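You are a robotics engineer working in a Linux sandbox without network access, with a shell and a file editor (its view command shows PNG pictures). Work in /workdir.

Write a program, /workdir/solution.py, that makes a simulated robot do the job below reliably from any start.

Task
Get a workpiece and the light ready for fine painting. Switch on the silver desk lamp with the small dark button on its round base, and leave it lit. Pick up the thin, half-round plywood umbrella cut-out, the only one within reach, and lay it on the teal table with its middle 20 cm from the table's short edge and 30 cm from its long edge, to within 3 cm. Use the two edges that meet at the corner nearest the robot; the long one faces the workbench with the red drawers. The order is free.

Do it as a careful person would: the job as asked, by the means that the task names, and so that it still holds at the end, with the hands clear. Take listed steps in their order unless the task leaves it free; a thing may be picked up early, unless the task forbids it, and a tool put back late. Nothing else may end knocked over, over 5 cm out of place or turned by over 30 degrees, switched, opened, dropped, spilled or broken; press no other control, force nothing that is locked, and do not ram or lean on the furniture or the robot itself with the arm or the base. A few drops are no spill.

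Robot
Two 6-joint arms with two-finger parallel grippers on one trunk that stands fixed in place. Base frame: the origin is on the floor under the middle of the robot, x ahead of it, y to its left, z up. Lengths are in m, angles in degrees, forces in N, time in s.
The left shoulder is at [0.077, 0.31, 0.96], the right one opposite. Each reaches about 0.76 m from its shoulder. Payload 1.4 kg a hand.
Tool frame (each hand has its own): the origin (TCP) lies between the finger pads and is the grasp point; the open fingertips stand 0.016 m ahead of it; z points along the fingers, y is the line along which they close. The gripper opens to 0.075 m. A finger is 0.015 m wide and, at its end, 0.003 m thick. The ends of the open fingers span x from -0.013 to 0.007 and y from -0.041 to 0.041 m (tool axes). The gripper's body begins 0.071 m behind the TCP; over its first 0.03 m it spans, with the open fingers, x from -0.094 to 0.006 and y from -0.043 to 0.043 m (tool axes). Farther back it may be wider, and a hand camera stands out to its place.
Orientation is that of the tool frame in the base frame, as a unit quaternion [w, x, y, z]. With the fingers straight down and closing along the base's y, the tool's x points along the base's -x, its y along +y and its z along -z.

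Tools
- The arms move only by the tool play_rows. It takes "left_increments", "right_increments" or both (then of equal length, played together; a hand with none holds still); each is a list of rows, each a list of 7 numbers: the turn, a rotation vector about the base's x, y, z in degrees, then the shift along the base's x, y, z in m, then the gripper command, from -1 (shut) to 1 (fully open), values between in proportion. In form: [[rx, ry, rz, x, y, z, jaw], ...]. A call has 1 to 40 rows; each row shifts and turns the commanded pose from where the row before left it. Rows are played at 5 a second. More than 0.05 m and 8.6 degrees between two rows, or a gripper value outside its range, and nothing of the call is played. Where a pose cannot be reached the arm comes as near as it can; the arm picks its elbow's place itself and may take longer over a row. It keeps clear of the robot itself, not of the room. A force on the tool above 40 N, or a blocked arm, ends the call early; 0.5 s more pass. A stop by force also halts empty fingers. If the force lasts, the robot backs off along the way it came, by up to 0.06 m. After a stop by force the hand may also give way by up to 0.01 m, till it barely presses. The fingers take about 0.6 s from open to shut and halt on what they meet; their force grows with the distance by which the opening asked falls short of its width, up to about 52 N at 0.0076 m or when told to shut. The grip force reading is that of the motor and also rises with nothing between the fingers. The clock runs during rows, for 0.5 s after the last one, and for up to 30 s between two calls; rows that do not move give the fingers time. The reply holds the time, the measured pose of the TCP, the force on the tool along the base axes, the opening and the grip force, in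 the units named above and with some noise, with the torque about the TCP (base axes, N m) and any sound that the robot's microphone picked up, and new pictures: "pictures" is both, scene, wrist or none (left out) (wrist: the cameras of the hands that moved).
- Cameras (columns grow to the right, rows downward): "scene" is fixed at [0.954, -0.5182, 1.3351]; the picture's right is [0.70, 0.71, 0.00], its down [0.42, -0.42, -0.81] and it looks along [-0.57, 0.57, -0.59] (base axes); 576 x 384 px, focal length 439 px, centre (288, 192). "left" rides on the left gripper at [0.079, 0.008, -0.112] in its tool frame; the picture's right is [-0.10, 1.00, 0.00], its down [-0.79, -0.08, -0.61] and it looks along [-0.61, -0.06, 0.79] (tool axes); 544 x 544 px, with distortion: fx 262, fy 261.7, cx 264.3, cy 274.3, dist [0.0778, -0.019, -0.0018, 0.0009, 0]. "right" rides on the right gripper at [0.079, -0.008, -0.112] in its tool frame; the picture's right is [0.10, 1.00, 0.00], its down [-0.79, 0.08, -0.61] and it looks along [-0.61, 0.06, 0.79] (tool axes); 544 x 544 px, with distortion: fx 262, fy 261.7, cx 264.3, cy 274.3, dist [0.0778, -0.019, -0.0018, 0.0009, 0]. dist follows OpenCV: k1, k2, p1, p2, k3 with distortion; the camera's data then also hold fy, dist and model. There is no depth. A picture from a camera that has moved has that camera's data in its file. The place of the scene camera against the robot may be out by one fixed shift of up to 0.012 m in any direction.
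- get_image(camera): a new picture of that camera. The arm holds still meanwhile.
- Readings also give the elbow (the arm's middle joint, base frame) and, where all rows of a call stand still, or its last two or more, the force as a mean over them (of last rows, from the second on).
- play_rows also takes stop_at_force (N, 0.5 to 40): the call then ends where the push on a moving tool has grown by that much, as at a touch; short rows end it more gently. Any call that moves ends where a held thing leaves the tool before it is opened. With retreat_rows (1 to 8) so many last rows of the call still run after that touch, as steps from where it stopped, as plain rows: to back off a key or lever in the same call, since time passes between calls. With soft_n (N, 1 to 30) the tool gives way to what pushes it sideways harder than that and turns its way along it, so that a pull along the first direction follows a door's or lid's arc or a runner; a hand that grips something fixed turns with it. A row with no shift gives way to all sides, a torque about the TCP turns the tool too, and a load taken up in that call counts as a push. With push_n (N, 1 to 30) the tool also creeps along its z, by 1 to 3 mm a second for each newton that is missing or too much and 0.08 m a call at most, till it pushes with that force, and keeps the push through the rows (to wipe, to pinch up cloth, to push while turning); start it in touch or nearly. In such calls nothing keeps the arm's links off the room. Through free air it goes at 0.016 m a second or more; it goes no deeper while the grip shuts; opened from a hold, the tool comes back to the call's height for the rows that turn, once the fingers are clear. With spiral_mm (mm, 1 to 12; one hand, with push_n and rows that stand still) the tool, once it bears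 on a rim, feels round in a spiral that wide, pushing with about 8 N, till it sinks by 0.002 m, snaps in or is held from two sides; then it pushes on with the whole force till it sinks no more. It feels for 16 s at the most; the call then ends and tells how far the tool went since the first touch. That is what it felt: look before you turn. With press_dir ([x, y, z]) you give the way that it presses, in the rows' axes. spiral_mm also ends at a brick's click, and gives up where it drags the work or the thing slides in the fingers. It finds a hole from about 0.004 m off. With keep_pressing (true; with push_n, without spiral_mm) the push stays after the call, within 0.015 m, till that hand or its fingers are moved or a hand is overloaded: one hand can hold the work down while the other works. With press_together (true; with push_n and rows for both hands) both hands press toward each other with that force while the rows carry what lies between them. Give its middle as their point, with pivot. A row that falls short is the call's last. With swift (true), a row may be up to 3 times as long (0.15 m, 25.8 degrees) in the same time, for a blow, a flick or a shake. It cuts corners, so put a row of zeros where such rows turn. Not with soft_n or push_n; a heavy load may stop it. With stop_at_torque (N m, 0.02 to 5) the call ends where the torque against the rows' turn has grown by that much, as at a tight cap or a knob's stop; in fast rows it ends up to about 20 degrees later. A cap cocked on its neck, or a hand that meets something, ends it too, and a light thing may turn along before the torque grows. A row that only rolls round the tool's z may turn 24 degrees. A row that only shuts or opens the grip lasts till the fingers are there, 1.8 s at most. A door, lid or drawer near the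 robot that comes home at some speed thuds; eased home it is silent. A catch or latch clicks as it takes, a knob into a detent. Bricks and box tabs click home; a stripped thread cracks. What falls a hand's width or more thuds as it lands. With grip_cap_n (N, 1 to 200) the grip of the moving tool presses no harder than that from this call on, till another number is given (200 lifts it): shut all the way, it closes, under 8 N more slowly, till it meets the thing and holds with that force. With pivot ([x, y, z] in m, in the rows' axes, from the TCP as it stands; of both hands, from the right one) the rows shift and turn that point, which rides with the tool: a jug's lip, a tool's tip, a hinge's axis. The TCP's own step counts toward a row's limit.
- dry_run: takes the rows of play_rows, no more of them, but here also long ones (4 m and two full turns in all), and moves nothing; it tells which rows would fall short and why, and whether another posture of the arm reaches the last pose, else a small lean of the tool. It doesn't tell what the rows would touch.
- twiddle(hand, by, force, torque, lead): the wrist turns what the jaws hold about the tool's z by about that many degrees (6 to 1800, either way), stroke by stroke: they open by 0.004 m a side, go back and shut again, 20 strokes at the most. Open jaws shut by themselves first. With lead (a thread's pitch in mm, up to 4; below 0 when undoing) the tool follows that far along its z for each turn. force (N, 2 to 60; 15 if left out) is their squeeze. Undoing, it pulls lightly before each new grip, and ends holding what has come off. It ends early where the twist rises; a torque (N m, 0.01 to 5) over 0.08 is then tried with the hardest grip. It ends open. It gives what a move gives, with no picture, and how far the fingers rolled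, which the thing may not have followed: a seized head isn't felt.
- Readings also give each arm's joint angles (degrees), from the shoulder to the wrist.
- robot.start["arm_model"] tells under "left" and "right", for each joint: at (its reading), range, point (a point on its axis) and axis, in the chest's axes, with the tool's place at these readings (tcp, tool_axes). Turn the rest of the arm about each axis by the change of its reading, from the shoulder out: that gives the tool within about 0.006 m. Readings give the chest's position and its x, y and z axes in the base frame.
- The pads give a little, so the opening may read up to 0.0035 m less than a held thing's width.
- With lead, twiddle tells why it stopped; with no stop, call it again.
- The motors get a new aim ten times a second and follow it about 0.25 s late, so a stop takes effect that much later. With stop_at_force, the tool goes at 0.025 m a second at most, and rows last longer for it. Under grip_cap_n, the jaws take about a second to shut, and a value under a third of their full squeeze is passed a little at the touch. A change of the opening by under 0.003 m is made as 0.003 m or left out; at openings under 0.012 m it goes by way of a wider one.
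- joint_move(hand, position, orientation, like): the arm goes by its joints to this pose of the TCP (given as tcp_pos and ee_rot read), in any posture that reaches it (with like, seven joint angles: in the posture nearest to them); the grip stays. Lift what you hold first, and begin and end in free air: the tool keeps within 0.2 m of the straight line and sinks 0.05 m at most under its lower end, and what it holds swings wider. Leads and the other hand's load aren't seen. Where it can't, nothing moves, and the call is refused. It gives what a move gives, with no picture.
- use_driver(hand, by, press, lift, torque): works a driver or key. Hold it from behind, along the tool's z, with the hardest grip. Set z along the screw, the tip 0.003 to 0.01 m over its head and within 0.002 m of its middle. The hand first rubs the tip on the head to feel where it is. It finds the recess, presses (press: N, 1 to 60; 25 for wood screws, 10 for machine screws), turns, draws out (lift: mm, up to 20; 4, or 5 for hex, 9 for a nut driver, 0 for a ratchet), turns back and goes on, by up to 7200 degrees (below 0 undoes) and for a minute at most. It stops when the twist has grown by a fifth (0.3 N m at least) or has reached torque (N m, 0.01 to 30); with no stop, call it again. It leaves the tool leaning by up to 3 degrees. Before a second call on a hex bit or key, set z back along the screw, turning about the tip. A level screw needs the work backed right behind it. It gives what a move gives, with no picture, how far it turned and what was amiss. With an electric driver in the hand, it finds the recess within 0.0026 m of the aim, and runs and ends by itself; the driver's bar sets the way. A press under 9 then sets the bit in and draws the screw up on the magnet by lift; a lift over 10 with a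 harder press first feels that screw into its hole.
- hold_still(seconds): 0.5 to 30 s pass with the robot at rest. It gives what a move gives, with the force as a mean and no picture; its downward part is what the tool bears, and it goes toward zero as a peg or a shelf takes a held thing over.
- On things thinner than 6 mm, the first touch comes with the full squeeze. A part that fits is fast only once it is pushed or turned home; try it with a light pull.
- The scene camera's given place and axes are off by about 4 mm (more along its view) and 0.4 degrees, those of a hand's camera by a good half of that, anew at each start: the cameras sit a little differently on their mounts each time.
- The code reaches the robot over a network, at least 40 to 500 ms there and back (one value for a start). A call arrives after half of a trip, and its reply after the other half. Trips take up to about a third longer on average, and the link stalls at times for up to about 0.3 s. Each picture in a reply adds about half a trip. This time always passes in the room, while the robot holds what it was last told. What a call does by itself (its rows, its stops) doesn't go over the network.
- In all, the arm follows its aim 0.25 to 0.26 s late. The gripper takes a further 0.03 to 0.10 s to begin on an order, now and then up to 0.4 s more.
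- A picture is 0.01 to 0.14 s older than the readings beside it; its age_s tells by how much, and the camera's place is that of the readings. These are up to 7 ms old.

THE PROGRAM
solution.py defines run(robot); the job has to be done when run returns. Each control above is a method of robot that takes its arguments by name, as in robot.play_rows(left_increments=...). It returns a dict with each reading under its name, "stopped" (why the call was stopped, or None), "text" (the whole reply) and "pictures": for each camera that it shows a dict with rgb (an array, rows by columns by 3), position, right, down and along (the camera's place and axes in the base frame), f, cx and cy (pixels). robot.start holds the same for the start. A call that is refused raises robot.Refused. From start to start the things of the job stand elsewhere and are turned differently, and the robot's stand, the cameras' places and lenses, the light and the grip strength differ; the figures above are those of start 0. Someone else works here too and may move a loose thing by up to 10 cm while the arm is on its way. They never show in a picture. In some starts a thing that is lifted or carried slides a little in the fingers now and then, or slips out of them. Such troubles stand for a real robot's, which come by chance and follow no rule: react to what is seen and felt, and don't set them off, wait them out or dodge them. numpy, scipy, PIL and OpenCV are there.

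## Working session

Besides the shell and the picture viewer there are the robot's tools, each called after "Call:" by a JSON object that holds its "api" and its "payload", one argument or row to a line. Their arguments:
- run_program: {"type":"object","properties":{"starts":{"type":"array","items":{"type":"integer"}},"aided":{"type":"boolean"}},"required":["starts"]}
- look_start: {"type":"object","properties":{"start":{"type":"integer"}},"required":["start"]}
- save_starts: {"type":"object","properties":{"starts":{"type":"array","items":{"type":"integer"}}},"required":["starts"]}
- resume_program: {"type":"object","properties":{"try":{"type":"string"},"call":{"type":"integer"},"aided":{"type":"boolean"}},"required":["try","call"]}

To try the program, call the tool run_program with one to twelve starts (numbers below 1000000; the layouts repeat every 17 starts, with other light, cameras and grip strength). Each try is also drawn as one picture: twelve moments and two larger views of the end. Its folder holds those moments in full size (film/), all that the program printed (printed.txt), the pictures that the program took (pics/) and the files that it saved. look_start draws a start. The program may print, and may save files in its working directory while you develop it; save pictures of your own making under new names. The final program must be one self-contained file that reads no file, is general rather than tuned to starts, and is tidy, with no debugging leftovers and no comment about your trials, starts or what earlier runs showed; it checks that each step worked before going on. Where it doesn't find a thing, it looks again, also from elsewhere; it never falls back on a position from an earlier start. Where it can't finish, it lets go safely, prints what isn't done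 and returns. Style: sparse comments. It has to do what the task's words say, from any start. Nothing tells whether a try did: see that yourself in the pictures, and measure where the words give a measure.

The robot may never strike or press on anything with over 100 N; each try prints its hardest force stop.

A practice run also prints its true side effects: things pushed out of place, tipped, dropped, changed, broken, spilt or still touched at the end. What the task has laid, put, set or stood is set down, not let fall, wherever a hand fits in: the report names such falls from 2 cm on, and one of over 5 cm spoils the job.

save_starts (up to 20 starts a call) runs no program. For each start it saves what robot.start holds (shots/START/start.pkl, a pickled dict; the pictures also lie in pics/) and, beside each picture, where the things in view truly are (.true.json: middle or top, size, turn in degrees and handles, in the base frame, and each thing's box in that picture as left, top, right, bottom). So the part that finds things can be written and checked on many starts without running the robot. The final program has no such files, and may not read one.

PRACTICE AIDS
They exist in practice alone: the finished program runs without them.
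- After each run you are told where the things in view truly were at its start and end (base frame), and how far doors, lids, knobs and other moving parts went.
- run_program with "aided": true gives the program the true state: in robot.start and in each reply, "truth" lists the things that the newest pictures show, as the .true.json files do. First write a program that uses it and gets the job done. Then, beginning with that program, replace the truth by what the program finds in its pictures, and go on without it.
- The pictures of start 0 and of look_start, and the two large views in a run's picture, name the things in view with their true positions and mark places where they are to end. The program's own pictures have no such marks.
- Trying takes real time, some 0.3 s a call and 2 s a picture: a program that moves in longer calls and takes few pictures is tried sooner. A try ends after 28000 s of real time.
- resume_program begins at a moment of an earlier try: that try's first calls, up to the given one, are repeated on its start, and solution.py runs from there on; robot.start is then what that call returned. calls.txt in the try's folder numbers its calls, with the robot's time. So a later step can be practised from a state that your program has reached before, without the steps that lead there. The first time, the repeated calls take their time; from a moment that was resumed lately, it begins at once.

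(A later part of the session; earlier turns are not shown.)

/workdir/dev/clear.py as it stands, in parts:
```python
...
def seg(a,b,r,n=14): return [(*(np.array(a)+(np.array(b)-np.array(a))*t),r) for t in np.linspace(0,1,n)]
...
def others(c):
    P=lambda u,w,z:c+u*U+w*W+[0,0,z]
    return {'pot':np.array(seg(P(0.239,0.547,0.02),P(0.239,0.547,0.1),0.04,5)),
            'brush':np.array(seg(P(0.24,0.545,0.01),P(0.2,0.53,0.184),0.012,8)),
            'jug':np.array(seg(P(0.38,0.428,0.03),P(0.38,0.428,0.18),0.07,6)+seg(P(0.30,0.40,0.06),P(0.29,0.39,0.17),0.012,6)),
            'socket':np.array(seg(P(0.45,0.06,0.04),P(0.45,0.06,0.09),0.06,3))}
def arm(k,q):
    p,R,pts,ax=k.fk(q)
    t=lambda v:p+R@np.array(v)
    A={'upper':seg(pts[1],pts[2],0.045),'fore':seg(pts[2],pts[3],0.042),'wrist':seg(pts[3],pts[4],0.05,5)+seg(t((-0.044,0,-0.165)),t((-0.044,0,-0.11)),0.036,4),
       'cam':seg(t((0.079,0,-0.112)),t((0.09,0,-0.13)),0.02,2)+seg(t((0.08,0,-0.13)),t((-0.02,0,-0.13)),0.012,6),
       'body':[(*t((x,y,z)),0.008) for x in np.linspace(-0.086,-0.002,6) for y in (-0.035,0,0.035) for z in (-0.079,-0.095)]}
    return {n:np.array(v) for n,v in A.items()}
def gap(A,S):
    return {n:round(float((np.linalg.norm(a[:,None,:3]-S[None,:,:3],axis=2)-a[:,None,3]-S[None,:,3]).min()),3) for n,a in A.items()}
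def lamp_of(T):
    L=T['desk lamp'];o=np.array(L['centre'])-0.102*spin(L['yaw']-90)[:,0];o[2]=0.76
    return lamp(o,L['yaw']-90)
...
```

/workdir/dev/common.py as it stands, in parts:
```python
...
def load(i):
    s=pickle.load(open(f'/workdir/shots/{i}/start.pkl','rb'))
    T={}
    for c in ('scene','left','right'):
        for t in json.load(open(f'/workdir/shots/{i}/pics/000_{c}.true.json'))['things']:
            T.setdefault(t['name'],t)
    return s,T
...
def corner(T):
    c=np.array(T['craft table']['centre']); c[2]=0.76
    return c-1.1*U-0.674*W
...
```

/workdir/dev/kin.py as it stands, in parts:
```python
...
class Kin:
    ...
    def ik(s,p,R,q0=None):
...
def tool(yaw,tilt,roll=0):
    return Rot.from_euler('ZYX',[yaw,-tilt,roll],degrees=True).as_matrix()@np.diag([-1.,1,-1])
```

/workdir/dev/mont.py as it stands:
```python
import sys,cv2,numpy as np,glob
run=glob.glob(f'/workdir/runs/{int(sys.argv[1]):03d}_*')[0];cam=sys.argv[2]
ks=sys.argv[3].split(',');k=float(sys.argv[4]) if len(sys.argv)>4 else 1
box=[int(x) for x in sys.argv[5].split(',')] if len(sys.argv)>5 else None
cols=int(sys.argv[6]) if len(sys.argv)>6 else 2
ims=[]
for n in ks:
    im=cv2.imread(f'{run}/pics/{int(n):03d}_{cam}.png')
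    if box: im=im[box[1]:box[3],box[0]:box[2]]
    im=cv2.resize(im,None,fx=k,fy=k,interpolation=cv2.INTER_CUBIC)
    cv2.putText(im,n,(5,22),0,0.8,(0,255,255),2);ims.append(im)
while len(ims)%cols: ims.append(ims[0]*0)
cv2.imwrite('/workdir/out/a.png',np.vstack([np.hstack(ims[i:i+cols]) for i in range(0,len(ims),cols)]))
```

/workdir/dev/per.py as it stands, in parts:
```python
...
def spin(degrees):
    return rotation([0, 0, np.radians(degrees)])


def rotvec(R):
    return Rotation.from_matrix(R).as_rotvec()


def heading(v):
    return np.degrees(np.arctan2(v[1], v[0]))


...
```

```bash
cd /workdir/dev; cat > cl5.py <<'E'
from clear import *
from per import rotvec,rotation,heading
def T3(yaw,tilt,tw): return tool(yaw,tilt)@spin(tw)
for a in ((-80,24,-80),(-81,24,-80),(-80,24,80)):
    print(a,np.degrees(rotvec(T3(*a)@tool(0,4,-24).T)).round(1))
print('start j', np.array([[load(i)[0][h+'_joint angles'] for h in ('left','right')] for i in range(17)]).max(0))
for i in (0,2):
  s,T=load(i);c=corner(T);P=lambda u,w,z:c+u*U+w*W+[0,0,z];k=Kin(s,'right');O=others(c)
  O['brush']=np.array(seg(P(0.24,0.545,0.01),P(0.185,0.545,0.184),0.012,8))
  S=np.vstack(list(O.values()))
  for dy,tw in ((-5,100),(8,90),(-15,100)):
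    print('layout',i,dy,tw)
    for w in (0.42,0.45,0.48):
        out=[]
        for u in (0.10,0.12,0.14,0.16,0.18,0.2):
            m=(9,);ok=0
            for tilt in (28,31,34):
                R=T3(heading(P(u,w,0)-[0.06,-0.3,0])+dy,tilt,tw);q0=k.at.copy();q0[6]=60
                if all(e<1e-4 and q[3]>12 for q,e in (k.ik(P(u,w,z)-R@[0,0,0.016],R,q0) for z in (-0.014,0.07))): ok=tilt;break
            if not ok: out.append('   ----       ');continue
            for z in (0,0.035,0.07):
                q,e=k.ik(P(u,w,z)-R@[0,0,0.016],R,q0);g=gap(arm(k,q),S);m=min(m,(min(g.values()),min(g,key=g.get)))
            out.append('%d %.3f %-5s'%(ok,*m))
        print(' w',w,*out)
E
python cl5.py; cd ..; python dev/mont.py 17 scene 1 2>/dev/null; ls runs/017_start2/pics | grep png | tr '\n' ' '; grep -h "TEXT" runs/0*/log.txt | cut -c1-260 | sort | uniq -c | sort -rn | head
```

```text
(-80, 24, -80) [ 0.3 -0.   0.9]
(-81, 24, -80) [ 0.3 -0.1 -0.1]
(-80, 24, 80) [  10.8  -64.4 -145.3]
start j [[ 24.1  35.4   0.  103.4  83.3  90.4  23.9]
 [ 42.4  24.2   0.   98.   84.2  89.8  42.3]]
layout 0 -5 100
 w 0.42 28 0.138 wrist 28 0.122 wrist 28 0.107 wrist 28 0.093 wrist 34 0.091 body     ----       
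 w 0.45 28 0.121 body  28 0.105 wrist 28 0.088 wrist 34 0.089 body     ----           ----       
 w 0.48 28 0.103 body  28 0.087 body  31 0.078 body     ----           ----           ----       
layout 0 8 90
 w 0.42 28 0.119 wrist 28 0.101 body  31 0.087 body  34 0.075 body     ----           ----       
 w 0.45 28 0.107 wrist 28 0.088 wrist 34 0.084 body     ----           ----           ----       
 w 0.48 28 0.098 wrist 34 0.092 body     ----           ----           ----           ----       
layout 0 -15 100
 w 0.42 28 0.145 body  28 0.129 cam   28 0.112 cam   28 0.096 cam   31 0.086 cam      ----       
 w 0.45 28 0.123 body  28 0.109 body  28 0.096 wrist 31 0.087 cam      ----           ----       
 w 0.48 28 0.104 body  28 0.088 body  31 0.079 body     ----           ----           ----       
layout 2 -5 100
 w 0.42 28 0.132 wrist 28 0.116 wrist 28 0.100 wrist 28 0.086 wrist 28 0.071 body  28 0.056 body 
 w 0.45 28 0.118 wrist 28 0.100 wrist 28 0.083 wrist 28 0.067 wrist 28 0.052 wrist 28 0.039 wrist
 w 0.48 28 0.102 body  28 0.086 body  28 0.069 wrist 28 0.051 wrist 28 0.034 wrist 28 0.018 wrist
layout 2 8 90
 w 0.42 28 0.111 body  28 0.091 body  28 0.072 body  28 0.055 body  28 0.039 body  28 0.029 body 
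 w 0.45 28 0.101 wrist 28 0.082 wrist 28 0.063 wrist 28 0.045 wrist 28 0.026 body  28 0.009 body 
 w 0.48 28 0.095 wrist 28 0.074 wrist 28 0.054 wrist 28 0.034 wrist 28 0.015 wrist 28 -0.004 wrist
layout 2 -15 100
 w 0.42 28 0.141 wrist 28 0.126 wrist 28 0.112 wrist 28 0.099 wrist 28 0.086 body  28 0.072 body 
 w 0.45 28 0.122 body  28 0.108 body  28 0.092 wrist 28 0.078 wrist 28 0.065 wrist 28 0.054 body 
 w 0.48 28 0.103 body  28 0.087 body  28 0.073 body  28 0.058 wrist 28 0.043 wrist 28 0.030 wrist
000_left.png 000_right.png 000_scene.png 002_left.png 002_scene.png 003_left.png 003_scene.png 004_left.png 004_scene.png 005_left.png 005_scene.png 006_left.png 006_scene.png 007_left.png 007_scene.png 008_left.png 008_scene.png 009_left.png 009_scene.png 010_left.png 010_scene.png 011_left.png 011_scene.png 012_left.png 012_scene.png 013_left.png 013_scene.png 014_left.png 014_scene.png 015_left.png 015_scene.png       1    TEXT ['the left forearm leant on something, up to 6 N', 'hardest press of base, trunk or arm so far: 49 N', 'stops so far: 7']
      1    TEXT ['the left forearm leant on something, up to 53 N', 'hardest press of base, trunk or arm so far: 49 N', 'stops so far: 5', 'stopped in row 4 (left hand): the arm was blocked (forearm on something outside); the commanded pose is now the measured one']
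      1    TEXT ['the left forearm leant on something, up to 47 N', 'hardest press of base, trunk or arm so far: 49 N', 'stops so far: 6', 'stopped in row 3 (left hand): the arm was blocked (forearm on something outside); the commanded pose is now the measured one']
      1    TEXT ['the left forearm leant on something, up to 45 N', 'hardest press of base, trunk or arm so far: 49 N', 'stops so far: 7', 'stopped in row 4 (left hand): the arm was blocked (forearm on something outside); the commanded pose is now the measured one']
      1    TEXT ['the left forearm leant on something, up to 45 N', 'hardest press of base, trunk or arm so far: 43 N', 'stops so far: 3', 'stopped in row 2 (left hand): the arm was blocked (forearm on something outside); the commanded pose is now the measured one']
      1    TEXT ['the left forearm leant on something, up to 43 N', 'hardest press of base, trunk or arm so far: 41 N', 'stops so far: 2', 'stopped in row 2 (left hand): the arm was blocked (forearm on something outside); the commanded pose is now the measured one']
      1    TEXT ['the left forearm leant on something, up to 39 N', 'hardest press of base, trunk or arm so far: 43 N', 'stops so far: 4', 'stopped in row 2 (left hand): the arm was blocked (forearm on something outside); the commanded pose is now the measured one']
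      1    TEXT ['the left forearm leant on something, up to 36 N', 'hardest press of base, trunk or arm so far: 49 N', 'stops so far: 5']
      1    TEXT ['the left forearm leant on something, up to 34 N', 'hardest press of base, trunk or arm so far: 43 N', 'stops so far: 4']
      1    TEXT ['the left forearm leant on something, up to 29 N', 'stops so far: 1', 'stopped in row 4 (left hand): the arm was blocked (forearm on something outside); the commanded pose is now the measured one']
```

```bash
cd /workdir/dev; cat > cl6.py <<'E'
from clear import *
from per import rotvec,rotation,heading
def T3(yaw,tilt,tw): return tool(yaw,tilt)@spin(tw)
for i in (0,2,10):
  s,T=load(i);c=corner(T);P=lambda u,w,z:c+u*U+w*W+[0,0,z];k=Kin(s,'right');S=lamp_of(T)
  for dy,tw in ((-15,100),(-10,100),(-5,100),(8,90)):
    out=[]
    for u,w in ((0.05,0.3),(0.12,0.3),(0.19,0.3),(0.19,0.26),(0.23,0.3),(0.19,0.36)):
            m=(9,);ok=0
            for tilt in (30,34):
                R=T3(heading(P(u,w,0)-[0.06,-0.3,0])+dy,tilt,tw);q0=k.at.copy();q0[6]=60
                if all(e<1e-4 and q[3]>12 for q,e in (k.ik(P(u,w,z)-R@[0,0,0.016],R,q0) for z in (-0.014,0.07))): ok=tilt;break
            if not ok: out.append('   ----         ');continue
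            for z in (0,0.035,0.06):
                q,e=k.ik(P(u,w,z)-R@[0,0,0.016],R,q0);g=gap(arm(k,q),S);m=min(m,(min(g.values()),min(g,key=g.get),z))
            out.append('%d %.3f %-5s%.2f'%(ok,*m))
    print(i,dy,tw,*out,sep=' | ')
E
python cl6.py; python - <<'E'
import cv2,numpy as np
r='/workdir/runs/017_start2/pics/'
ims=[cv2.resize(cv2.imread(r+f),(480,400)) for f in ('002_scene.png','015_scene.png','002_left.png','015_left.png')]
cv2.imwrite('/workdir/out/a.png',np.vstack([np.hstack(ims[:2]),np.hstack(ims[2:])]))
E
```

```text
0 | -15 | 100 | 30 0.078 cam  0.00 | 30 0.068 wrist0.06 | 30 0.026 wrist0.06 | 30 0.027 wrist0.06 | 34 0.017 wrist0.06 | 30 0.036 wrist0.06
0 | -10 | 100 | 30 0.080 cam  0.00 | 30 0.071 wrist0.06 | 30 0.028 wrist0.06 | 30 0.027 wrist0.06 | 34 0.019 wrist0.06 | 30 0.040 wrist0.06
0 | -5 | 100 | 30 0.083 cam  0.00 | 30 0.072 wrist0.06 | 30 0.029 wrist0.06 | 30 0.027 wrist0.06 | 34 0.021 wrist0.06 | 30 0.044 wrist0.06
0 | 8 | 90 | 30 0.099 cam  0.00 | 30 0.071 wrist0.06 | 30 0.027 wrist0.06 | 30 0.018 wrist0.06 |    ----          | 34 0.061 wrist0.06
2 | -15 | 100 | 30 0.082 cam  0.00 | 30 0.071 wrist0.06 | 30 0.030 wrist0.06 | 30 0.028 wrist0.06 | 30 0.008 wrist0.06 | 30 0.044 wrist0.06
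2 | -10 | 100 | 30 0.086 cam  0.00 | 30 0.073 wrist0.06 | 30 0.031 wrist0.06 | 30 0.027 wrist0.06 | 30 0.009 wrist0.06 | 30 0.048 wrist0.06
2 | -5 | 100 | 30 0.092 cam  0.00 | 30 0.074 wrist0.06 | 30 0.033 wrist0.06 | 30 0.026 wrist0.06 | 30 0.011 wrist0.06 | 30 0.053 wrist0.06
2 | 8 | 90 | 30 0.115 cam  0.00 | 30 0.072 wrist0.06 | 30 0.029 wrist0.06 | 30 0.018 wrist0.06 | 30 0.007 wrist0.06 | 30 0.058 wrist0.06
10 | -15 | 100 | 30 0.076 cam  0.00 | 30 0.069 wrist0.06 | 30 0.027 wrist0.06 | 30 0.029 wrist0.06 | 30 0.005 wrist0.06 | 30 0.034 wrist0.06
10 | -10 | 100 | 30 0.076 cam  0.00 | 30 0.072 wrist0.06 | 30 0.029 wrist0.06 | 30 0.029 wrist0.06 | 30 0.006 wrist0.06 | 30 0.039 wrist0.06
10 | -5 | 100 | 30 0.078 cam  0.00 | 30 0.074 wrist0.06 | 30 0.031 wrist0.06 | 30 0.029 wrist0.06 | 30 0.008 wrist0.06 | 30 0.043 wrist0.06
10 | 8 | 90 | 30 0.089 cam  0.00 | 30 0.074 cam  0.00 | 30 0.027 wrist0.06 | 30 0.020 wrist0.06 | 30 0.002 wrist0.06 | 30 0.048 wrist0.06
```

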